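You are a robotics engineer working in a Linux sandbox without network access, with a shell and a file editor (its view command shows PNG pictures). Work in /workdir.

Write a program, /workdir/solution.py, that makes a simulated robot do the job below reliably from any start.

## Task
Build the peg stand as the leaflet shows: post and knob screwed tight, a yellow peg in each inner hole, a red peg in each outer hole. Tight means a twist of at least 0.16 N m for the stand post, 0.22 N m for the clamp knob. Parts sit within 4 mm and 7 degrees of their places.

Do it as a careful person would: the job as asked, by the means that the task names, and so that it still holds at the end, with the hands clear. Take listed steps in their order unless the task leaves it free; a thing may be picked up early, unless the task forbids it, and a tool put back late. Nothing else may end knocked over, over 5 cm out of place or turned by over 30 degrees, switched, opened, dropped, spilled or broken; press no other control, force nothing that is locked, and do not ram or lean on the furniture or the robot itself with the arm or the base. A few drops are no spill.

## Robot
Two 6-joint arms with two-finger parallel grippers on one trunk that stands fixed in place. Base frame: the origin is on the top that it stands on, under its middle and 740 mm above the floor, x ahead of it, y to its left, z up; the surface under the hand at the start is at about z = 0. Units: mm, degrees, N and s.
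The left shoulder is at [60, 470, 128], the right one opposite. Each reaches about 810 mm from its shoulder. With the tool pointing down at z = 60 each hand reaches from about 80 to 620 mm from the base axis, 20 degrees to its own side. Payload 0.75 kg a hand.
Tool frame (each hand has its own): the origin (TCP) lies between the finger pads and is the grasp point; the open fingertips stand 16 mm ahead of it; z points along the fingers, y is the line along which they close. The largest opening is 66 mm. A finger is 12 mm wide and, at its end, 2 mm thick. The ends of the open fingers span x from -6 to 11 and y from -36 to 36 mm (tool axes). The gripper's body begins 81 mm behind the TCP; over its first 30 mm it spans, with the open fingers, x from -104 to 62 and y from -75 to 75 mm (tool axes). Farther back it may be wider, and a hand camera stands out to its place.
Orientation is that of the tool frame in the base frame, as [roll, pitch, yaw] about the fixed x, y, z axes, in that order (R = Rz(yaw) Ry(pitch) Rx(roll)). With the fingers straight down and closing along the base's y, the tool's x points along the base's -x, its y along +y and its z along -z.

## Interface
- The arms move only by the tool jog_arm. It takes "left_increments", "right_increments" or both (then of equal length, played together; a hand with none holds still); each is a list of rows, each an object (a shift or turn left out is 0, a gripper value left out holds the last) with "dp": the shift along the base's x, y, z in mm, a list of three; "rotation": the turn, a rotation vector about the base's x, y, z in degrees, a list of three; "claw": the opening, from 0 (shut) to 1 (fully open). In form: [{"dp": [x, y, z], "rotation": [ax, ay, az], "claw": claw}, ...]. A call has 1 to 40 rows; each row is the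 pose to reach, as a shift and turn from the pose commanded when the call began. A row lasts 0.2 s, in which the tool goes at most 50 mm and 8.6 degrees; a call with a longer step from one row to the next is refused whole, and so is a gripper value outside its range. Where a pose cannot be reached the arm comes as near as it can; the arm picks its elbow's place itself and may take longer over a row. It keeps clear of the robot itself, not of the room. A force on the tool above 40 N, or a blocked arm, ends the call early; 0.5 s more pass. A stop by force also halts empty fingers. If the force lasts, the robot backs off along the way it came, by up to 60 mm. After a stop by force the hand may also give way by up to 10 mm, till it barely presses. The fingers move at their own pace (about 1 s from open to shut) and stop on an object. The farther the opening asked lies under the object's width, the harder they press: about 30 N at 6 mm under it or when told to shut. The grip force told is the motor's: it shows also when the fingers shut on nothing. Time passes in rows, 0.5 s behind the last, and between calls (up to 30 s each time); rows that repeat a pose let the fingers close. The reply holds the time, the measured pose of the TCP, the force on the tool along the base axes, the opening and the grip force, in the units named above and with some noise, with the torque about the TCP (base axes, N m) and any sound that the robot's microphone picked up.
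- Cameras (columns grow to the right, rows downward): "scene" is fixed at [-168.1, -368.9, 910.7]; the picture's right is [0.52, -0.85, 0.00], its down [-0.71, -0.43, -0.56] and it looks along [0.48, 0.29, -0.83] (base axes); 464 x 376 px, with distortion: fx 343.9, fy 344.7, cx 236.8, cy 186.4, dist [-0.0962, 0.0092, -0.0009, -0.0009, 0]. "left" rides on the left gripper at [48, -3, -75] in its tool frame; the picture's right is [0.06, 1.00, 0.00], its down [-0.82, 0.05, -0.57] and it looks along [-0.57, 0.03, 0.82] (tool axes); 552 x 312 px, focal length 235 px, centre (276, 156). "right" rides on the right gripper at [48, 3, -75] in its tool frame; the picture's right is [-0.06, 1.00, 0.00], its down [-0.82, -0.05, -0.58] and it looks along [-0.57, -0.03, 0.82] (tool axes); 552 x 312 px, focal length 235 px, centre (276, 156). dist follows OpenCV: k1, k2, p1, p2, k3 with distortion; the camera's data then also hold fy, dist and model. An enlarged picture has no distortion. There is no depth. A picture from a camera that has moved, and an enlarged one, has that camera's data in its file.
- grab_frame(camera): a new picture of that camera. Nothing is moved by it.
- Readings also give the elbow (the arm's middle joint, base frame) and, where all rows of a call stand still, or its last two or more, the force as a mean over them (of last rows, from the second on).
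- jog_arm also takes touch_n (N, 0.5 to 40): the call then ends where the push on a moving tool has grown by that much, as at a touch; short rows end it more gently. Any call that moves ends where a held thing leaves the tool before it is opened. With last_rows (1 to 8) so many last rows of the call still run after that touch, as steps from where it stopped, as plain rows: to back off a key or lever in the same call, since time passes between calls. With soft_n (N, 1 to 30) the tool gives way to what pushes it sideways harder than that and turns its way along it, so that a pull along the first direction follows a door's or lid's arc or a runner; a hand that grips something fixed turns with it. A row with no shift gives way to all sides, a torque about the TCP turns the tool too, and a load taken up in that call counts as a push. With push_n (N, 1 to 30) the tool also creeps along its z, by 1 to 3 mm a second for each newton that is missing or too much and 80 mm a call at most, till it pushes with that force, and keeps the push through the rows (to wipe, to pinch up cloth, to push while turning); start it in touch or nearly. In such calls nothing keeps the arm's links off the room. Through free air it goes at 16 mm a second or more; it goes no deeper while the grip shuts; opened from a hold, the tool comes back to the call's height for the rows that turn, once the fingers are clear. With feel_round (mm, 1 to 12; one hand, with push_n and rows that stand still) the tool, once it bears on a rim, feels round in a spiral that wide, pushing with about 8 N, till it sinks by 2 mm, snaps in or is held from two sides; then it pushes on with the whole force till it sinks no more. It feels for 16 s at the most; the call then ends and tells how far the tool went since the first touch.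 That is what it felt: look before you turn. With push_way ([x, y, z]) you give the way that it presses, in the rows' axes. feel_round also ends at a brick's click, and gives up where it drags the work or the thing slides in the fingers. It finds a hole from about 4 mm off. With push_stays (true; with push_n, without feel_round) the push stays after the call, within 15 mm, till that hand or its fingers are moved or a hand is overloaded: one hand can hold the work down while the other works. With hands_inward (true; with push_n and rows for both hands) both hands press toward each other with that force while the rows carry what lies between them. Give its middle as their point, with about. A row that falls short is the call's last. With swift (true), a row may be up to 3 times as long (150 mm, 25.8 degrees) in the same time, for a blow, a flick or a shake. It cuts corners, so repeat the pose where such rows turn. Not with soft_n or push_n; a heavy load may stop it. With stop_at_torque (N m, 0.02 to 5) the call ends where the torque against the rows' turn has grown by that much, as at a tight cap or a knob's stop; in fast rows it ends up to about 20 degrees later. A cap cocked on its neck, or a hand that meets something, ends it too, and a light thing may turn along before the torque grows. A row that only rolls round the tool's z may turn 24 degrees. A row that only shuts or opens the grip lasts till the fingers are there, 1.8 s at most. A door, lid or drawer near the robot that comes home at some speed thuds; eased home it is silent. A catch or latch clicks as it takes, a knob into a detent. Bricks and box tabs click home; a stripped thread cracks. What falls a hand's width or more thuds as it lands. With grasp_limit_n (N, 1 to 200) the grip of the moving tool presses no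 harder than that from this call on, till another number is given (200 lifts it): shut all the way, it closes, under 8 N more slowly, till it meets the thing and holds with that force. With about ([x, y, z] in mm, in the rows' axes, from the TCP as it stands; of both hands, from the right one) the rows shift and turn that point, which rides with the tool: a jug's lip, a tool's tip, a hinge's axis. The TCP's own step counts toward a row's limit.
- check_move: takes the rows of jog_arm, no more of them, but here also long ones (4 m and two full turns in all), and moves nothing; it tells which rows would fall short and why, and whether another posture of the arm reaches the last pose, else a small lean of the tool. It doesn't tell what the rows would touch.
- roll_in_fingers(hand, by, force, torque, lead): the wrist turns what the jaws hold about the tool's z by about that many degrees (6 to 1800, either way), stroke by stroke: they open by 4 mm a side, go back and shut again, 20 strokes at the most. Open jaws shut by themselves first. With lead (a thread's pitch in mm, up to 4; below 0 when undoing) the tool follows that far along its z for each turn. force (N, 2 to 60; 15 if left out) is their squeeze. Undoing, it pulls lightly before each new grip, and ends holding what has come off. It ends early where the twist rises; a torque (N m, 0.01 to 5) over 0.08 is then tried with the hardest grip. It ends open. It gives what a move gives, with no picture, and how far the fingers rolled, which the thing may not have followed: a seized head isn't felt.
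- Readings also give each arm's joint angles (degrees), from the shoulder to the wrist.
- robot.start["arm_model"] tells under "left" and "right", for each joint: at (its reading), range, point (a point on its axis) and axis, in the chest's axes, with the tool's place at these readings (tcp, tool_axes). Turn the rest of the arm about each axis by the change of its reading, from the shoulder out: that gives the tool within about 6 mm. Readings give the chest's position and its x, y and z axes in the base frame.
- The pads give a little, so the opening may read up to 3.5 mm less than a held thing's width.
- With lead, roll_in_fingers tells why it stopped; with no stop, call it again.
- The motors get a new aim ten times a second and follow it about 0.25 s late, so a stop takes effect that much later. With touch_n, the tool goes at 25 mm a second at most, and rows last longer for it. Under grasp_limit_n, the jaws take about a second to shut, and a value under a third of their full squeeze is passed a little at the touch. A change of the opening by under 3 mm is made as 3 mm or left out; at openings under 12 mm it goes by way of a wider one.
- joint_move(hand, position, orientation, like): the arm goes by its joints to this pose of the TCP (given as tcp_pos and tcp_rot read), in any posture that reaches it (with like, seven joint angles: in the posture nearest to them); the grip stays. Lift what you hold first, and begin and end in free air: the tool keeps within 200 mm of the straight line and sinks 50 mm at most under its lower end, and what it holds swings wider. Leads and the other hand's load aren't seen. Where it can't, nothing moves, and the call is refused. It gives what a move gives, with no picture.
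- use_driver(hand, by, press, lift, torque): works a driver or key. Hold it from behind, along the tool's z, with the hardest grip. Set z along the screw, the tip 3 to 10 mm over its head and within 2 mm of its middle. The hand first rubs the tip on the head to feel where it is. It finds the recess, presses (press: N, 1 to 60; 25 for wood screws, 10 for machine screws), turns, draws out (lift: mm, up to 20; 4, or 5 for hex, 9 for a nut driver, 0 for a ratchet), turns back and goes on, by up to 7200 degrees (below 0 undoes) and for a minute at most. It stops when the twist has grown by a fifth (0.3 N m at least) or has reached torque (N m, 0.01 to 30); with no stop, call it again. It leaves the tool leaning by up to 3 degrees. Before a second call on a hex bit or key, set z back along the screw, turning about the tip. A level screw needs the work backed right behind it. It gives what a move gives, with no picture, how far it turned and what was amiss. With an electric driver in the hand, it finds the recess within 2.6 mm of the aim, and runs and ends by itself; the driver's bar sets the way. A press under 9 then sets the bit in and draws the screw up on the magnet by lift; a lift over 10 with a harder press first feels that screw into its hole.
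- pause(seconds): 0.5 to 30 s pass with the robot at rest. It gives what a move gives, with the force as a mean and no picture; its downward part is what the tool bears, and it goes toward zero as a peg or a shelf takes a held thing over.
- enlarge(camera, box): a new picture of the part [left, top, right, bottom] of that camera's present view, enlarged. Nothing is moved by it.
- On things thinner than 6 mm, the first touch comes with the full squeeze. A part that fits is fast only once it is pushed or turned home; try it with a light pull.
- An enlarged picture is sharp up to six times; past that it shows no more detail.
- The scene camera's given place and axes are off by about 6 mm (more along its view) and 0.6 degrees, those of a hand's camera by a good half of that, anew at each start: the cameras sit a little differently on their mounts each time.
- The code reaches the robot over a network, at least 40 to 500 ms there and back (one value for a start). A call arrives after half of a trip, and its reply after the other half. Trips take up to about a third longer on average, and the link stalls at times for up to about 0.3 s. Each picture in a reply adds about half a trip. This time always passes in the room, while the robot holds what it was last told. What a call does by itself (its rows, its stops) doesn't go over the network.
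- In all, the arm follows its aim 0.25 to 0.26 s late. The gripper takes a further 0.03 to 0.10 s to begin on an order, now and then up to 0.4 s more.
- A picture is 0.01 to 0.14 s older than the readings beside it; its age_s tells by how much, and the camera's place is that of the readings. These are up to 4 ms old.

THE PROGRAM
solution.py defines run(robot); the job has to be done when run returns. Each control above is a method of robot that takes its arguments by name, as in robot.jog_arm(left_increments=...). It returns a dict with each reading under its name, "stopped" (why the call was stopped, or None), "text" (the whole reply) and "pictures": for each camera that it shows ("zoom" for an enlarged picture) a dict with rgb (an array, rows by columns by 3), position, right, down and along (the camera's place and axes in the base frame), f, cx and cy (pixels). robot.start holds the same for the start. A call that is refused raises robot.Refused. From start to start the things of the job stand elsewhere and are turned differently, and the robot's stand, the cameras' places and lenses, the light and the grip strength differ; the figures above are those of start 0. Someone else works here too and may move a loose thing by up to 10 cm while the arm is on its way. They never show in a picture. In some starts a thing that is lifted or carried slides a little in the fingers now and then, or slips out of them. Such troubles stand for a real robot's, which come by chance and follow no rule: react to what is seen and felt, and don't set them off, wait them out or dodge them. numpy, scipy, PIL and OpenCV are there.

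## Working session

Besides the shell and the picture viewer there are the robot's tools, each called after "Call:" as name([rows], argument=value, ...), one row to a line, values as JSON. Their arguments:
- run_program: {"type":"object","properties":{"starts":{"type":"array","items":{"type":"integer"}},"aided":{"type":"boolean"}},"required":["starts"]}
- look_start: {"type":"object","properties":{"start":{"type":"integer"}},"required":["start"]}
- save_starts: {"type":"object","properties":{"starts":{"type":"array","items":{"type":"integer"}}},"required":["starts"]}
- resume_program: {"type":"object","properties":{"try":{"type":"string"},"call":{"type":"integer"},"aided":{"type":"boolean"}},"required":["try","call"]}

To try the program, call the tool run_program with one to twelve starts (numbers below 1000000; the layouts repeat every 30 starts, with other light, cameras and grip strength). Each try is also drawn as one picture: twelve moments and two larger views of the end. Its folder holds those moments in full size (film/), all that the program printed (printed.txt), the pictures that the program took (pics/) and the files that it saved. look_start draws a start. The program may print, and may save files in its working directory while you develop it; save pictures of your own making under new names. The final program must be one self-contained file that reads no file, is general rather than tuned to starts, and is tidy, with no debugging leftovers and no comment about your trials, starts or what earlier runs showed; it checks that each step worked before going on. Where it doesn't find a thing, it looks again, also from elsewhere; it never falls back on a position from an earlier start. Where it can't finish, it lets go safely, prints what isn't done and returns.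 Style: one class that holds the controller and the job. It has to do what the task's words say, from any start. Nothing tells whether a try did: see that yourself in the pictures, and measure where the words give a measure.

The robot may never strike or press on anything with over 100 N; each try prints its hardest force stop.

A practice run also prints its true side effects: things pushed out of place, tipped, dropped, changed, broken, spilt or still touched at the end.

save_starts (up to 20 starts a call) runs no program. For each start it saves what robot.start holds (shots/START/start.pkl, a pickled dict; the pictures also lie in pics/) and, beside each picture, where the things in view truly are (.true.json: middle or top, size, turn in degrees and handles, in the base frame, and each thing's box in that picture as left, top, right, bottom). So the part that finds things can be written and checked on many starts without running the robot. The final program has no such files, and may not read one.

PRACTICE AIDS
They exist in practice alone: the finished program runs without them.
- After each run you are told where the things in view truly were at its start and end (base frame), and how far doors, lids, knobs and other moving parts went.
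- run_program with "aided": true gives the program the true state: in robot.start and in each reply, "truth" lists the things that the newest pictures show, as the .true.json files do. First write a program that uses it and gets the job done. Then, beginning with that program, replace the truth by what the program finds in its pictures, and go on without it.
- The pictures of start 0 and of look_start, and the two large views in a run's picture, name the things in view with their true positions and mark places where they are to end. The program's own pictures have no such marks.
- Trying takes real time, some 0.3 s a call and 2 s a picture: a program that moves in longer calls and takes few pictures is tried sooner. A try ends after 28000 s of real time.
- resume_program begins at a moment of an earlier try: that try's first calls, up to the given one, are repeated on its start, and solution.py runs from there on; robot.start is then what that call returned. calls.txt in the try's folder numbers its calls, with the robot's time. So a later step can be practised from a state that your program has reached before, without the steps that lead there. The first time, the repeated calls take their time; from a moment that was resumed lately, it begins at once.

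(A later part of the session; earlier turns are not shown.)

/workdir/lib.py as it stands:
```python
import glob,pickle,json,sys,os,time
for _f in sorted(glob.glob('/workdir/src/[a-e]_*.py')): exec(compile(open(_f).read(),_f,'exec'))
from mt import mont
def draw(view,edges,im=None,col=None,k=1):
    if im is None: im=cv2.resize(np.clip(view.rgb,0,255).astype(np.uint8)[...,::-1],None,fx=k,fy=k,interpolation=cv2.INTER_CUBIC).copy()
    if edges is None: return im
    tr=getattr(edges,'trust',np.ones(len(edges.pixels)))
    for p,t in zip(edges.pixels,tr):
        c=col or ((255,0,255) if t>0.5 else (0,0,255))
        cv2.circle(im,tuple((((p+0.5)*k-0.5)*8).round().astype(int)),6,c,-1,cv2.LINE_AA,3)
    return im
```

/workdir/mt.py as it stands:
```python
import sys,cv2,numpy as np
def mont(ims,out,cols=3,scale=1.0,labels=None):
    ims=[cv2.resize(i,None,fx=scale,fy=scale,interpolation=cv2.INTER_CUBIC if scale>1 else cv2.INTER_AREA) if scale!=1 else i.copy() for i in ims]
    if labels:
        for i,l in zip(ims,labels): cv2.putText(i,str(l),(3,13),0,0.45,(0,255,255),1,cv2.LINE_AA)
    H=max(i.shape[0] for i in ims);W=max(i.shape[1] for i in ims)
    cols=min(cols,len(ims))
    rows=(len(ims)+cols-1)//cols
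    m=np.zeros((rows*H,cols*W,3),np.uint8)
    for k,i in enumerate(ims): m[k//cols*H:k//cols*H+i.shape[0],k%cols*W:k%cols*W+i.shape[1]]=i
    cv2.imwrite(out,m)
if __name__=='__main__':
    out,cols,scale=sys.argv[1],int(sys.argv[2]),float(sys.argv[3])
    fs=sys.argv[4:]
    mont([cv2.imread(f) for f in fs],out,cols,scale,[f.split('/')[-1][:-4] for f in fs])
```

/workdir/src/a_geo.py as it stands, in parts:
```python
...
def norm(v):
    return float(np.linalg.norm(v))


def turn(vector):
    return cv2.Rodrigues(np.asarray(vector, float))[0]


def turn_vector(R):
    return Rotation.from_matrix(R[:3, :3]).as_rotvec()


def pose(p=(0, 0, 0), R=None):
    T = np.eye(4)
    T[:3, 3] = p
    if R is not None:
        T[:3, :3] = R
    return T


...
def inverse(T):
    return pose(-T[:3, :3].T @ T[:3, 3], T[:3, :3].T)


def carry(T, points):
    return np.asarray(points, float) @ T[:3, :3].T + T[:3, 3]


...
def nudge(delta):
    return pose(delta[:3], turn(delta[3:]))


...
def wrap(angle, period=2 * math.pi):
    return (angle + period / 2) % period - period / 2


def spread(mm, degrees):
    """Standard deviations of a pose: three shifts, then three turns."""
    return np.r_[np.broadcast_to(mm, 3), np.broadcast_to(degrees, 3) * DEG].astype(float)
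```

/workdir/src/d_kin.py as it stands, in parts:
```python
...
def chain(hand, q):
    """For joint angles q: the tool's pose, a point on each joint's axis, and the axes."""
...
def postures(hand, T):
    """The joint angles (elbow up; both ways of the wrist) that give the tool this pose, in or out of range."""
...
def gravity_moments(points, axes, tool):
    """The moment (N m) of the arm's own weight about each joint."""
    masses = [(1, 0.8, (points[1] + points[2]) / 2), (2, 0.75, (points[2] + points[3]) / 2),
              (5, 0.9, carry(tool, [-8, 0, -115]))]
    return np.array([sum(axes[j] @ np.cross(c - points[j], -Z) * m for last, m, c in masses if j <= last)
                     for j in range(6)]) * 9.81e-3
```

```bash
cd /workdir && cat > an1.py <<'E'
from lib import *
np.set_printoptions(linewidth=190,suppress=True,precision=2)
def told(r,h): return pose(r[h+'_tcp_pos'],Rotation.from_euler('xyz',r[h+'_tcp_rot'],degrees=True).as_matrix())
st,log=pickle.load(open(sys.argv[1]+'/log.pkl','rb')); h='right'
cmd=None
for i,(n,k,r) in enumerate(log):
    if n=='joint_move' and k['hand']==h:
        if cmd is not None: break
        cmd=pose(k['position'],Rotation.from_euler('xyz',k['orientation'],degrees=True).as_matrix())
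    if cmd is None: continue
    dp=dr=np.zeros(3)
    if n=='jog_arm':
        row=k[h+'_increments'][-1]; dp=np.array(row['dp']); dr=np.array(row['rotation']); cmd=pose(cmd[:3,3]+dp,turn(dr*DEG)@cmd[:3,:3])
    T=told(r,h); qr=np.delete(r[h+'_joint angles'],2); qc=(postures(h,cmd) or [np.zeros(6)])[0]
    if i in eval(sys.argv[2]): print(i,dp.round(1),dr.round(1),'|',(T[:3,3]-cmd[:3,3]).round(1),'|',qr,(qr-qc/DEG).round(1),r['time_s'],r['stopped'] or '')
E
python an1.py runs/007_start0 'list(range(8,20))+list(range(70,82))+list(range(144,156))';echo; python an1.py runs/007_start2 'list(range(8,20))+list(range(96,112))'
```

```text
8 [1.5 0.  0. ] [0. 0. 0.] | [-3.   0.7 -7.8] | [ 66.9  18.8  52.4   0.1 109.   -0.8] [0.4 0.5 0.9 0.1 0.2 0.3] 13.9 
9 [1.5 0.  0. ] [0. 0. 0.] | [-3.8  1.4 -7.6] | [ 66.8  19.   51.9   0.1 109.1  -0.8] [0.5 0.5 0.6 0.1 0.2 0.5] 15.0 
10 [1.5 0.  0. ] [0. 0. 0.] | [-3.4  1.2 -8.4] | [ 66.6  19.3  51.7   0.1 109.2  -1.1] [0.4 0.7 0.7 0.1 0.2 0.4] 16.1 
11 [1.5 0.  0. ] [0. 0. 0.] | [-3.7  0.9 -8.3] | [ 66.4  19.3  51.7   0.1 109.2  -1.2] [0.4 0.5 1.  0.1 0.2 0.5] 17.2 
12 [1.5 0.  0. ] [0. 0. 0.] | [-3.   1.1 -8.5] | [ 66.2  19.5  51.3   0.1 109.3  -1.5] [0.4 0.5 0.8 0.1 0.2 0.3] 18.3 
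13 [1.5 0.  0. ] [0. 0. 0.] | [-3.   2.2 -7.4] | [ 66.1  20.1  50.2   0.1 109.8  -1.6] [ 0.5  0.9 -0.   0.1  0.6  0.4] 19.4 
14 [1.5 0.  0. ] [0. 0. 0.] | [-3.5  1.8 -7.2] | [ 65.9  20.1  50.2   0.1 109.8  -1.7] [0.5 0.8 0.3 0.1 0.5 0.5] 20.6 
15 [1.5 0.  0. ] [0. 0. 0.] | [-3.1  2.5 -8. ] | [ 65.7  20.4  49.9   0.1 109.8  -1.9] [0.4 0.9 0.2 0.1 0.4 0.5] 21.7 
16 [-1.5 -0.  -0. ] [0. 0. 0.] | [-1.6  2.5 -7.9] | [ 65.7  20.4  49.9   0.1 109.8  -1.9] [ 0.3  1.1 -0.   0.1  0.5  0.3] 22.8 
17 [-1.5 -0.  -0. ] [0. 0. 0.] | [-0.1  2.6 -7.9] | [ 65.7  20.4  49.9   0.1 109.8  -1.9] [ 0.1  1.2 -0.3  0.1  0.6  0.1] 23.9 
18 [-1.5 -0.  -0. ] [0. 0. 0.] | [ 1.5  3.  -8.9] | [ 65.7  20.4  50.    0.1 109.6  -1.9] [-0.1  1.4 -0.5  0.1  0.5 -0.1] 25.0 
19 [-1.5 -0.  -0. ] [0. 0. 0.] | [  3.1   2.9 -10. ] | [ 65.7  20.4  50.2   0.1 109.6  -1.9] [-0.3  1.6 -0.5  0.1  0.6 -0.2] 26.1 
70 [0.  0.  1.5] [0. 0. 0.] | [ 2.9 -0.8 -8.6] | [ 65.6  25.1  40.8   0.1 114.   -2. ] [-0.5  0.3  1.2  0.1 -0.2 -0.4] 83.1 
71 [0.  0.  1.5] [0. 0. 0.] | [ 3.2  0.  -8.2] | [ 65.6  25.6  39.6   0.1 114.6  -2. ] [-0.5  0.6  0.7  0.1 -0.1 -0.4] 84.2 
72 [0.  0.  1.5] [0. 0. 0.] | [ 3.3 -0.1 -7.8] | [ 65.6  26.1  38.5   0.1 115.4  -2. ] [-0.5  0.8  0.4  0.1  0.2 -0.4] 85.3 
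73 [0.  0.  1.5] [0. 0. 0.] | [ 3.  -0.3 -8.3] | [ 65.6  26.1  38.2   0.1 115.6  -2. ] [-0.5  0.5  0.9  0.1 -0.1 -0.4] 86.4 
74 [0.  0.  1.5] [0. 0. 0.] | [ 2.9 -0.6 -8.9] | [ 65.6  26.2  37.8   0.1 115.9  -2. ] [-0.5  0.3  1.3  0.1 -0.3 -0.4] 87.5 
75 [0.  0.  1.5] [0. 0. 0.] | [ 3.4 -0.2 -9.2] | [ 65.6  26.6  36.9   0.1 116.4  -2. ] [-0.5  0.4  1.3  0.1 -0.4 -0.4] 88.7 
76 [-0.  -0.  -1.5] [0. 0. 0.] | [ 3.4 -0.2 -7.8] | [ 65.6  26.6  36.9   0.1 116.4  -2. ] [-0.5  0.7  0.4  0.1  0.2 -0.4] 89.8 
77 [-0.  -0.  -1.5] [0. 0. 0.] | [ 3.7  1.  -6. ] | [ 65.6  26.6  36.8   0.1 116.2  -2. ] [-0.5  1.  -0.5  0.1  0.5 -0.4] 90.9 
78 [-0.  -0.  -1.5] [0. 0. 0.] | [  4.3   2.1 -10.2] | [ 65.6  26.7  37.9   0.1 115.4  -2. ] [-0.5  1.4 -0.2  0.1  0.2 -0.4] 92.0 
79 [-0.  -0.  -1.5] [0. 0. 0.] | [  4.7   3.1 -13. ] | [ 65.6  26.7  38.7   0.1 114.9  -2. ] [-0.5  1.7 -0.2  0.1  0.2 -0.4] 93.1 
80 [-0.  -0.  -1.5] [0. 0. 0.] | [  4.8   3.7 -14.9] | [ 65.6  26.8  39.4   0.1 114.4  -2. ] [-0.5  2.  -0.2  0.1  0.2 -0.4] 94.2 
81 [-0.  -0.  -1.5] [0. 0. 0.] | [  4.    3.5 -14.9] | [ 65.7  26.4  40.4   0.1 113.8  -1.9] [-0.4  1.9  0.1  0.1  0.1 -0.3] 95.3 
144 [2.8 6.6 2.6] [-2.6  1.8  0.9] | [  7.1  16.1 -18.3] | [ 65.8  35.1  23.2   0.7 120.7  -2. ] [ 65.8  35.1  23.2   0.7 120.7  -2. ] 167.2 
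145 [0. 0. 0.] [0. 0. 0.] | [  6.9  15.6 -19. ] | [ 65.8  35.   23.6   0.7 120.7  -2. ] [ 65.8  35.   23.6   0.7 120.7  -2. ] 170.1 
146 [-4.3  4.6  2.9] [0.6 0.1 1.1] | [  9.   17.5 -16.7] | [ 66.2  35.7  21.2   1.1 120.3  -2.1] [ 66.2  35.7  21.2   1.1 120.3  -2.1] 171.6 
147 [-5.9 -1.3 -3.9] [ 1.2  0.1 -0.6] | [  3.1   2.2 -18.5] | [ 66.5  31.2  30.4   1.6 120.1  -1.6] [-0.3 -1.3  6.4 -0.1 -3.5 -0.3] 173.1 
148 [-6.3 -2.1  0.1] [-0.6  2.6  2. ] | [  1.5   2.6 -13.3] | [ 66.5  31.   29.8   4.  121.4  -2.1] [ 0.  -2.3  7.1 -0.4 -4.3 -0. ] 174.6 
149 [-21.7 -15.1  -1.4] [-0.8  0.4  0.4] | [  1.9   3.6 -15.9] | [ 68.2  24.5  41.9   4.2 117.8  -1.6] [-0.   0.6  2.3 -0.  -1.3 -0.3] 176.1 
150 [0. 0. 0.] [0. 0. 0.] | [  1.9   3.6 -15.9] | [ 68.2  24.5  41.9   4.2 117.8  -1.6] [-0.   0.6  2.3 -0.  -1.3 -0.3] 179.0 
151 [16.9 -8.9 -3. ] [4.1 1.3 1.3] | [ -2.3   3.5 -16. ] | [ 65.1  20.   50.    6.5 111.5  -5.1] [ 0.6  0.5  2.6 -0.4 -1.3  0.7] 180.5 
152 [ -4.1 -13.2   1.3] [ 0.2 -2.5 -1.4] | [  0.4   1.8 -13.4] | [ 65.2  15.   56.5   4.7 108.2  -5. ] [-0.   0.3  2.2  0.2 -1.2 -0.1] 182.0 
153 [-0.6 -7.6 -0.8] [ 0.2  0.1 -1. ] | [ -2.    3.1 -13.9] | [ 65.2  13.2  59.4   4.7 107.   -4.7] [ 0.4  0.6  1.9  0.1 -1.1 -0.3] 183.6 
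154 [4.7 7.1 2.6] [-1.6  1.5 -1. ] | [-2.9 -1.  -9.2] | [ 64.6  16.   53.8   5.3 111.1  -3.7] [ 0.3 -0.9  3.1 -0.1 -1.5 -0.5] 185.1 
155 [0. 0. 0.] [0. 0. 0.] | [-2.9 -1.  -9.2] | [ 64.6  16.   53.8   5.3 111.1  -3.7] [ 0.3 -0.9  3.1 -0.1 -1.5 -0.5] 188.0 

8 [1.5 0.  0. ] [0. 0. 0.] | [-1.7  1.4 -7.6] | [ 66.8  19.   52.    0.  109.   -0.6] [0.2 0.7 0.5 0.1 0.2 0.3] 10.8 
9 [1.5 0.  0. ] [0. 0. 0.] | [-3.1  1.4 -7.5] | [ 66.8  19.   51.9   0.  109.   -0.8] [0.4 0.5 0.7 0.1 0.1 0.3] 11.6 
10 [1.5 0.  0. ] [0. 0. 0.] | [-3.4  0.7 -7.1] | [ 66.6  19.   51.8   0.  109.1  -1. ] [0.4 0.4 0.8 0.1 0.1 0.3] 12.3 
11 [1.5 0.  0. ] [0. 0. 0.] | [-3.   1.  -7.9] | [ 66.4  19.2  51.6   0.  109.1  -1.2] [0.4 0.4 0.9 0.1 0.  0.3] 13.1 
12 [1.5 0.  0. ] [0. 0. 0.] | [-3.3  0.6 -7.9] | [ 66.3  19.3  51.6   0.  109.1  -1.3] [ 0.5  0.3  1.1  0.1 -0.1  0.3] 13.9 
13 [1.5 0.  0. ] [0. 0. 0.] | [-3.2  0.7 -7.5] | [ 66.   19.5  51.1   0.  109.3  -1.5] [0.3 0.4 0.9 0.1 0.  0.3] 14.6 
14 [1.5 0.  0. ] [0. 0. 0.] | [-2.9  0.9 -7.3] | [ 65.9  19.8  50.6   0.  109.5  -1.7] [0.4 0.5 0.7 0.1 0.1 0.3] 15.4 
15 [1.5 0.  0. ] [0. 0. 0.] | [-2.7  1.2 -7.9] | [ 65.7  20.   50.4   0.  109.5  -1.9] [0.4 0.5 0.8 0.1 0.  0.3] 16.2 
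16 [-1.5 -0.  -0. ] [0. 0. 0.] | [-1.1  1.4 -7.5] | [ 65.7  20.1  50.3   0.  109.6  -1.9] [0.2 0.8 0.4 0.1 0.2 0.1] 16.9 
17 [-1.5 -0.  -0. ] [0. 0. 0.] | [ 0.4  1.4 -7.5] | [ 65.7  20.1  50.3   0.  109.6  -1.9] [ 0.   1.   0.1  0.1  0.3 -0.1] 17.7 
18 [-1.5 -0.  -0. ] [0. 0. 0.] | [ 1.9  1.4 -8.3] | [ 65.7  20.1  50.4   0.  109.5  -1.9] [-0.1  1.1 -0.1  0.1  0.3 -0.3] 18.4 
19 [-1.5 -0.  -0. ] [0. 0. 0.] | [  3.4   1.6 -11.2] | [ 65.7  20.1  51.    0.  109.2  -1.8] [-0.3  1.3  0.3  0.1  0.1 -0.3] 19.2 
96 [0. 0. 0.] [0.5 0.  0. ] | [  2.1   2.4 -10.3] | [ 65.9  26.9  36.5   0.  116.4  -1.5] [-0.1  1.3 -0.1 -0.1  0.5 -0.1] 78.5 
97 [0. 0. 0.] [0.5 0.  0. ] | [  2.1   4.2 -15.2] | [ 65.9  26.5  38.3   0.3 114.9  -1.5] [-0.   1.5  0.6 -0.1 -0.1 -0.1] 79.2 
98 [0. 0. 0.] [0.5 0.  0. ] | [  1.5   4.7 -15.7] | [ 65.9  26.5  38.5   0.5 114.7  -1.5] [ 0.1  2.1 -0.2 -0.1  0.5 -0.1] 80.0 
99 [0. 0. 0.] [0.5 0.  0. ] | [  1.3   4.9 -15.5] | [ 65.9  25.8  39.6   0.6 113.6  -1.5] [ 0.2  2.  -0.1 -0.2  0.3 -0.1] 80.8 
100 [0. 0. 0.] [0.5 0.  0. ] | [  0.6   5.  -15.8] | [ 65.9  24.9  41.1   0.8 112.4  -1.4] [ 0.3  1.7  0.5 -0.2 -0.  -0. ] 81.5 
101 [0. 0. 0.] [0.5 0.  0. ] | [ -0.2   5.3 -15.4] | [ 65.9  24.8  41.2   1.  112.3  -1.4] [ 0.4  2.1 -0.4 -0.3  0.7 -0. ] 82.3 
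102 [0. 0. 0.] [0.5 0.  0. ] | [  0.    5.9 -14.7] | [ 65.9  24.4  41.8   1.1 111.6  -1.4] [ 0.5  2.3 -0.7 -0.4  0.8 -0. ] 83.1 
103 [0. 0. 0.] [0.5 0.  0. ] | [ -0.5   6.7 -14.9] | [ 65.8  23.7  43.    1.5 110.3  -1.4] [ 0.4  2.1 -0.4 -0.2  0.3  0. ] 83.8 
104 [0. 0. 0.] [-0.5 -0.  -0. ] | [ -0.7   5.2 -15.1] | [ 65.8  23.7  43.1   1.5 110.7  -1.4] [ 0.4  1.6  0.6  0.  -0.1 -0. ] 84.6 
105 [0. 0. 0.] [-0.5 -0.  -0. ] | [ -1.3   3.2 -11.5] | [ 65.8  23.6  42.3   1.5 111.6  -1.4] [ 0.3  0.9  0.7  0.2 -0.  -0. ] 85.4 
106 [0. 0. 0.] [-0.5 -0.  -0. ] | [-0.6  1.5 -7.9] | [ 65.8  23.6  41.6   1.1 112.1  -1.4] [ 0.2  0.4  1.   0.1 -0.3 -0. ] 86.1 
107 [0. 0. 0.] [-0.5 -0.  -0. ] | [-0.3  0.5 -7.6] | [ 65.8  24.3  40.4   0.9 113.5  -1.4] [ 0.1  0.5  0.7  0.1  0.2 -0. ] 86.9 
108 [0. 0. 0.] [-0.5 -0.  -0. ] | [ 0.3  0.4 -7.2] | [ 65.8  24.8  39.5   0.6 114.2  -1.4] [-0.   0.4  0.8  0.   0.  -0. ] 87.7 
109 [0. 0. 0.] [-0.5 -0.  -0. ] | [ 0.9  0.6 -8.1] | [ 65.8  25.3  38.8   0.4 114.7  -1.4] [-0.1  0.3  1.1  0.  -0.3 -0. ] 88.4 
110 [0. 0. 0.] [-0.5 -0.  -0. ] | [ 1.8  0.3 -8. ] | [ 65.8  25.7  38.2   0.2 115.3  -1.4] [-0.2  0.1  1.6  0.1 -0.6 -0. ] 89.2 
111 [0. 0. 0.] [-0.5 -0.  -0. ] | [ 1.6 -0.2 -8.6] | [ 65.8  26.5  36.9   0.2 116.5  -1.4] [-0.3  0.3  1.4  0.3 -0.3 -0. ] 89.9 
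```

```bash
cd /workdir && cat > ident3.py <<'E'
from geom import *
from scipy.optimize import least_squares
out=pickle.load(open('ident.pkl','rb'))
np.set_printoptions(linewidth=190,suppress=True,precision=2)
for (run,h),(mount,res) in out.items():
    ch=[chain(h,x['q']) for x in res]; tau=[gravity_moments(c[1],c[2],c[0]) for c in ch]
    def model(p,i):
        dq=p[:6]*DEG+p[6:12]*DEG*tau[i]+p[24:30]*DEG*(res[i]['q']-[0,0,1.5,0,1.2,0])
        B=pose(SHOULDER[h])@nudge(p[18:24]*spread(1,1))@pose(-SHOULDER[h])
        return B@chain(h,res[i]['q']+dq)[0]@mount[1]@nudge(p[12:18]*spread(1,1))
    def err(p):
        E=[]
        for i,x in enumerate(res):
            M=model(p,i)@inverse(mount[1]); C=x['C']@inverse(mount[1]); E.append(np.r_[C[:3,3]-M[:3,3],turn_vector(C@inverse(M))/DEG])
        return np.array(E)
    pri=np.r_[[5]*6,[1,.5,.5,2,2,2],[2,2,2,.4,.4,.4],[8,8,3,.5,.5,.5],[float(sys.argv[1])]*6]
    f=lambda p: np.r_[(err(p)/[1,1,1,.2,.2,.2]).ravel(),p/pri]
    p=least_squares(f,np.zeros(30),loss='soft_l1').x
    print(run[4:],h[0],len(res),'res',1.48*np.median(np.abs(err(p)),0),'off',p[:6],'grav',p[7:11],'base',p[18:24],'gain',p[24:30])
E
python ident3.py 0.001; python ident3.py 1
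```

```text
start0 l 16 res [0.85 0.6  1.31 0.13 0.1  0.14] off [ 0.93 -0.14  0.31 -2.85  1.26  0.17] grav [ 0.   -0.1   0.66  0.5 ] base [ 4.54  3.44  2.3  -0.2   0.    0.01] gain [ 0. -0.  0.  0.  0. -0.]
start0 r 22 res [0.37 0.26 0.58 0.08 0.16 0.08] off [ 0.9   0.71 -1.32 -2.55  4.74  1.91] grav [-0.01  0.13  0.78  0.37] base [12.62  0.07 -0.38  0.09 -0.3   0.01] gain [-0. -0. -0. -0.  0. -0.]
start2 l 22 res [0.64 0.6  0.81 0.12 0.11 0.07] off [-0.67 -0.06 -0.67  2.48  0.17  2.23] grav [ 0.01  0.16 -0.13  0.  ] base [ 0.83 -0.86  2.36  0.19  0.49 -0.01] gain [-0. -0. -0. -0.  0. -0.]
start2 r 22 res [0.65 0.32 1.02 0.15 0.1  0.1 ] off [ 2.08  0.16 -1.58 -6.16 -1.35 -0.53] grav [ 0.04  0.39  0.29 -0.02] base [-4.02  3.58 -0.36  0.03 -0.18  0.02] gain [ 0. -0.  0. -0.  0.  0.]
start10 l 21 res [1.31 0.75 0.43 0.16 0.23 0.07] off [ 1.56 -0.11 -1.31 -5.    1.5   2.22] grav [-0.    0.34 -0.21 -0.36] base [ 6.2   5.38  0.43 -0.33  0.43  0.01] gain [-0. -0.  0.  0. -0.  0.]
start10 r 22 res [0.55 0.33 0.54 0.11 0.12 0.05] off [ 0.66  0.51 -0.6  -1.98  0.73  1.34] grav [0.03 0.19 0.48 0.15] base [ 3.24  1.17 -1.13  0.16 -0.79  0.01] gain [ 0. -0. -0. -0.  0.  0.]
start0 l 16 res [0.97 0.46 1.03 0.14 0.08 0.1 ] off [ 1.03 -0.39 -0.14 -2.85  1.27  0.18] grav [ 0.06 -0.05  0.73  0.47] base [ 4.15  3.87  2.81 -0.17  0.04  0.01] gain [ 0.09 -0.16  0.38  0.09  0.31  0.  ]
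start0 r 22 res [0.54 0.31 0.48 0.05 0.13 0.06] off [ 0.97  0.53 -1.68 -2.57  4.56  1.9 ] grav [0.03 0.28 0.75 0.53] base [12.53  0.35 -0.31  0.18 -0.34  0.01] gain [-0.1  -0.32 -0.2  -0.14  0.09 -0.01]
start2 l 22 res [0.63 0.59 0.82 0.12 0.1  0.04] off [-0.76 -0.19 -0.64  2.49  0.06  2.23] grav [ 0.05  0.17 -0.    0.11] base [ 0.75 -0.79  2.55  0.15  0.45 -0.01] gain [-0.11 -0.26 -0.04  0.04  0.07 -0.02]
start2 r 22 res [0.62 0.31 0.85 0.15 0.1  0.1 ] off [ 2.04 -0.16 -1.28 -6.15 -1.34 -0.51] grav [0.11 0.28 0.34 0.17] base [-3.92  3.26 -0.07 -0.01 -0.16  0.02] gain [ 0.09 -0.22  0.22  0.08  0.19  0.01]
start10 l 21 res [1.26 0.7  0.41 0.19 0.24 0.1 ] off [ 1.49 -0.46 -1.27 -4.97  1.44  2.23] grav [ 0.08  0.31 -0.15 -0.44] base [ 5.68  5.72  0.65 -0.29  0.5   0.01] gain [-0.08 -0.42  0.1   0.14  0.04  0.02]
start10 r 22 res [0.46 0.33 0.49 0.1  0.11 0.05] off [ 0.64 -0.22 -0.44 -2.    0.74  1.37] grav [0.18 0.15 0.26 0.32] base [ 3.43  1.29 -1.12  0.2  -0.8   0.01] gain [ 0.05 -0.79  0.02 -0.19  0.07  0.  ]
```

```bash
cd /workdir && cat > lay2.py <<'E'
from lib import *
np.set_printoptions(linewidth=190,suppress=True,precision=0)
def things(s):
    th={}
    for c in ['scene','left','right']:
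        for t in json.load(open(f'shots/{s}/pics/000_{c}.true.json'))['things']: th[(t['name'],tuple(t['centre']))]=t
    return list(th.values())
if __name__=='__main__':
  for s in range(30):
    th=things(s); pg=[t for t in th if 'hanging' in t['name']]
    P=np.array([t['centre'] for t in pg]); yaw=pg[0]['yaw']; M=pose([*P.mean(0)[:2],0],turn(Z*(yaw+90)*DEG))
    f=lambda n:[carry(inverse(M),t['centre'])[:2] for t in th if n in t['name']]
    B=[(t['centre'],t.get('size')) for t in th if 'board' in t['name']]
    print(s,len(pg),P.mean(0)[:2],yaw,'foot',*f('foot'),'knob',*f('knob'),'hub',*f('hub'),'post',*f('post'),'arms',*f('peg arm'),B or '',{t['name'] for t in th}-{'weighted foot','arm hub','peg arm','yellow hanging peg','red hanging peg','stand post','clamp knob'} or '')
E
python lay2.py
cat > an2.py <<'E'
from lib import *
np.set_printoptions(linewidth=190,suppress=True,precision=2)
for run in ('005_start0','005_start2','005_start10','006_start13','006_start4'):
    st,log=pickle.load(open(f'runs/{run}/log.pkl','rb')); last=st; D=[]
    for n,k,r in log:
        if n=='joint_move':
            h=k['hand']; q=np.delete(r[h+'_joint angles'],2)*DEG*MIRROR[h]; q0=np.delete(last[h+'_joint angles'],2)*DEG*MIRROR[h]
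            qc=min(postures(h,pose(k['position'],Rotation.from_euler('xyz',k['orientation'],degrees=True).as_matrix())),key=lambda a:norm(a-q))
            c=chain(h,q); D.append((wrap(q-qc)/DEG,gravity_moments(c[1],c[2],c[0]),np.sign(q-q0)*(abs(q-q0)>DEG)))
        if 'left_tcp_pos' in r: last=r
    D=np.array(D); o=[]
    for j in range(6):
        A=np.c_[D[:,1,j],-D[:,2,j]]; x=np.linalg.lstsq(A,D[:,0,j],rcond=1e-6)[0]; o.append([*x,np.std(D[:,0,j]-A@x)])
    o=np.array(o); print(run,len(D),'sag',o[:,0],'fric',o[:,1],'res',o[:,2])
E
python an2.py
```

```text
0 8 [ 235. -275.] -96.0 foot [-59. 235.] knob [147.  -6.] hub [240. 107.] post [164. 128.] arms [-76. 432.] [ 22. 516.] [ 81. 516.] [135. 588.]  
1 8 [ 228. -263.] -100.0 foot [-71. 237.] knob [147.  -4.] hub [181. 286.] post [245. 168.] arms [-45. 516.] [ 15. 517.] [ 75. 517.] [177. 609.]  
2 8 [ 306. -271.] -89.0 foot [-66. 239.] knob [148.  -6.] hub [119. 373.] post [251. 201.] arms [-42. 576.] [ 18. 517.] [ 78. 517.] [164. 511.]  
3 8 [ 178. -241.] -104.0 foot [-39. 234.] knob [94. -7.] hub [173. 192.] post [242. 173.] arms [-58. 531.] [ 13. 517.] [ 73. 517.] [154. 619.]  
4 8 [ 220. -280.] -99.0 foot [-15. 291.] knob [147.  -6.] hub [132. 225.] post [89. 82.] arms [-89. 473.] [-63. 587.] [ 82. 516.] [186. 577.]  
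5 8 [ 207. -227.] -94.0 foot [ 52. 254.] knob [147.  -5.] hub [238. 348.] post [217. 156.] arms [ -4. 406.] [-54. 493.] [ 55. 610.] [177. 559.]  
6 8 [ 311. -162.] -85.0 foot [-45. 263.] knob [101.   9.] hub [239. 263.] post [215. 179.] arms [-69. 442.] [ 16. 517.] [ 77. 517.] [178. 501.]  
7 8 [ 282. -216.] -90.0 foot [-12. 277.] knob [102. -13.] hub [250.  55.] post [164. 116.] arms [-44. 550.] [ 18. 517.] [ 78. 517.] [164. 550.]  
8 8 [ 260. -226.] -90.0 foot [-86. 236.] knob [147.  -5.] hub [177. 270.] post [214. 138.] arms [-23. 566.] [ 77. 617.] [ 77. 517.] [204. 539.]  
9 8 [ 258. -260.] -97.0 foot [ 22. 208.] knob [147.  -4.] hub [251. 148.] post [155. 136.] arms [-72. 591.] [ 29. 456.] [226. 534.] [153. 592.]  
10 8 [ 245. -244.] -94.0 foot [-46. 278.] knob [166.   0.] hub [211. 249.] post [218. 158.] arms [-69. 579.] [ 33. 501.] [ 81. 515.] [174. 483.]  
11 8 [ 246. -272.] -94.0 foot [-92. 293.] knob [147.  -5.] hub [213. 285.] post [211. 168.] arms [-77. 496.] [ 19. 516.] [ 61. 444.] [214. 534.]  
12 8 [ 247. -270.] -94.0 foot [ 50. 245.] knob [ 95. -15.] hub [114. 388.] post [88. 59.] arms [-80. 424.] [-85. 589.] [ 53. 534.] [173. 591.]  
13 8 [ 266. -270.] -88.0 foot [ 27. 231.] knob [147.  -5.] hub [189. 248.] post [200. 162.] arms [-108.  527.] [ 25. 390.] [216. 549.] [105. 556.]  
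14 8 [ 268. -256.] -97.0 foot [ 10. 202.] knob [147.  -6.] hub [177. 288.] post [213. 182.] arms [-43. 516.] [ 18. 517.] [  4. 330.] [176. 583.]  
15 8 [ 288. -245.] -92.0 foot [ 14. 227.] knob [133.   5.] hub [186. 270.] post [80. 70.] arms [-99. 525.] [219. 542.] [106. 555.] [  1. 418.]  
16 8 [ 284. -207.] -92.0 foot [-56. 242.] knob [147.  -4.] hub [195. 241.] post [231. 148.] arms [-74. 417.] [-125.  522.] [ 64. 563.] [137. 584.]  
17 8 [ 265. -193.] -91.0 foot [-35. 243.] knob [147.  -3.] hub [269. 119.] post [145. 129.] arms [-52. 426.] [204. 552.] [ 29. 589.] [134. 517.]  
18 8 [ 227. -274.] -100.0 foot [-41. 274.] knob [148.  -4.] hub [147. 287.] post [76. 68.] arms [-91. 502.] [-80. 611.] [219. 555.] [121. 555.]  
19 8 [ 216. -231.] -98.0 foot [-38. 265.] knob [168.  -3.] hub [179. 224.] post [156. 113.] arms [-93. 563.] [-29. 415.] [ 74. 517.] [194. 555.]  
20 8 [ 240. -236.] -92.0 foot [ 28. 235.] knob [108.  -4.] hub [218. 428.] post [236. 179.] arms [-61. 435.] [ 15. 516.] [ 75. 517.] [142. 541.]  
21 8 [ 318. -240.] -85.0 foot [-40. 296.] knob [83.  4.] hub [240. 127.] post [127.  86.] arms [-53. 550.] [ 22. 517.] [ 82. 515.] [209. 561.]  
22 8 [ 319. -261.] -86.0 foot [-86. 240.] knob [147.  -6.] hub [ 82. 302.] post [242. 188.] arms [ 32. 390.] [-32. 578.] [ 81. 516.] [141. 515.]  
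23 8 [ 306. -231.] -87.0 foot [-72. 305.] knob [147.  -6.] hub [131. 227.] post [111.  71.] arms [-84. 577.] [ 65. 368.] [ 78. 517.] [-64. 462.]  
24 8 [ 252. -245.] -96.0 foot [-55. 269.] knob [148.  -3.] hub [242. 215.] post [77. 67.] arms [-47. 516.] [  9. 566.] [218. 554.] [ 93. 574.]  
25 8 [ 219. -202.] -99.0 foot [ 56. 220.] knob [148.  -6.] hub [237. 168.] post [123.  71.] arms [-20. 489.] [ 20. 517.] [ 91. 576.] [181. 550.]  
26 8 [ 261. -268.] -92.0 foot [-75. 331.] knob [108.   6.] hub [162. 301.] post [173. 147.] arms [-61. 507.] [ 55. 349.] [ 33. 574.] [209. 468.]  
27 8 [ 244. -281.] -97.0 foot [-18. 310.] knob [97.  5.] hub [198. 283.] post [203. 148.] arms [-57. 561.] [ 20. 517.] [ 79. 516.] [165. 602.]  
28 8 [ 268. -262.] -89.0 foot [-34. 328.] knob [91.  1.] hub [162. 308.] post [252. 158.] arms [ 30. 550.] [185. 507.] [142. 515.]  {'yellow t-shirt'}
29 8 [ 344. -286.] -82.0 foot [-83. 244.] knob [148.  -6.] hub [123. 142.] post [88. 63.] arms [ 88. 584.] [  6. 408.] [221. 573.]  {'yellow t-shirt'}
005_start0 46 sag [ 0.    0.15  0.15  0.96  0.57 -0.27] fric [0.3  0.58 0.48 0.13 0.11 0.44] res [0.1  0.18 0.16 0.12 0.14 0.16]
005_start2 46 sag [ 0.    0.15  0.14  1.01  0.47 -1.11] fric [0.29 0.58 0.45 0.12 0.13 0.4 ] res [0.11 0.18 0.18 0.12 0.17 0.16]
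005_start10 46 sag [0.   0.15 0.14 0.69 0.46 0.69] fric [0.29 0.57 0.48 0.17 0.1  0.46] res [0.1  0.18 0.16 0.14 0.15 0.16]
006_start13 19 sag [ 0.    0.15  0.12  0.98  0.71 16.95] fric [0.29 0.55 0.51 0.17 0.04 0.37] res [0.09 0.18 0.13 0.1  0.15 0.14]
006_start4 19 sag [ 0.    0.14  0.14  0.66  0.58 24.84] fric [0.34 0.49 0.5  0.28 0.08 0.45] res [0.12 0.15 0.18 0.13 0.16 0.16]
```

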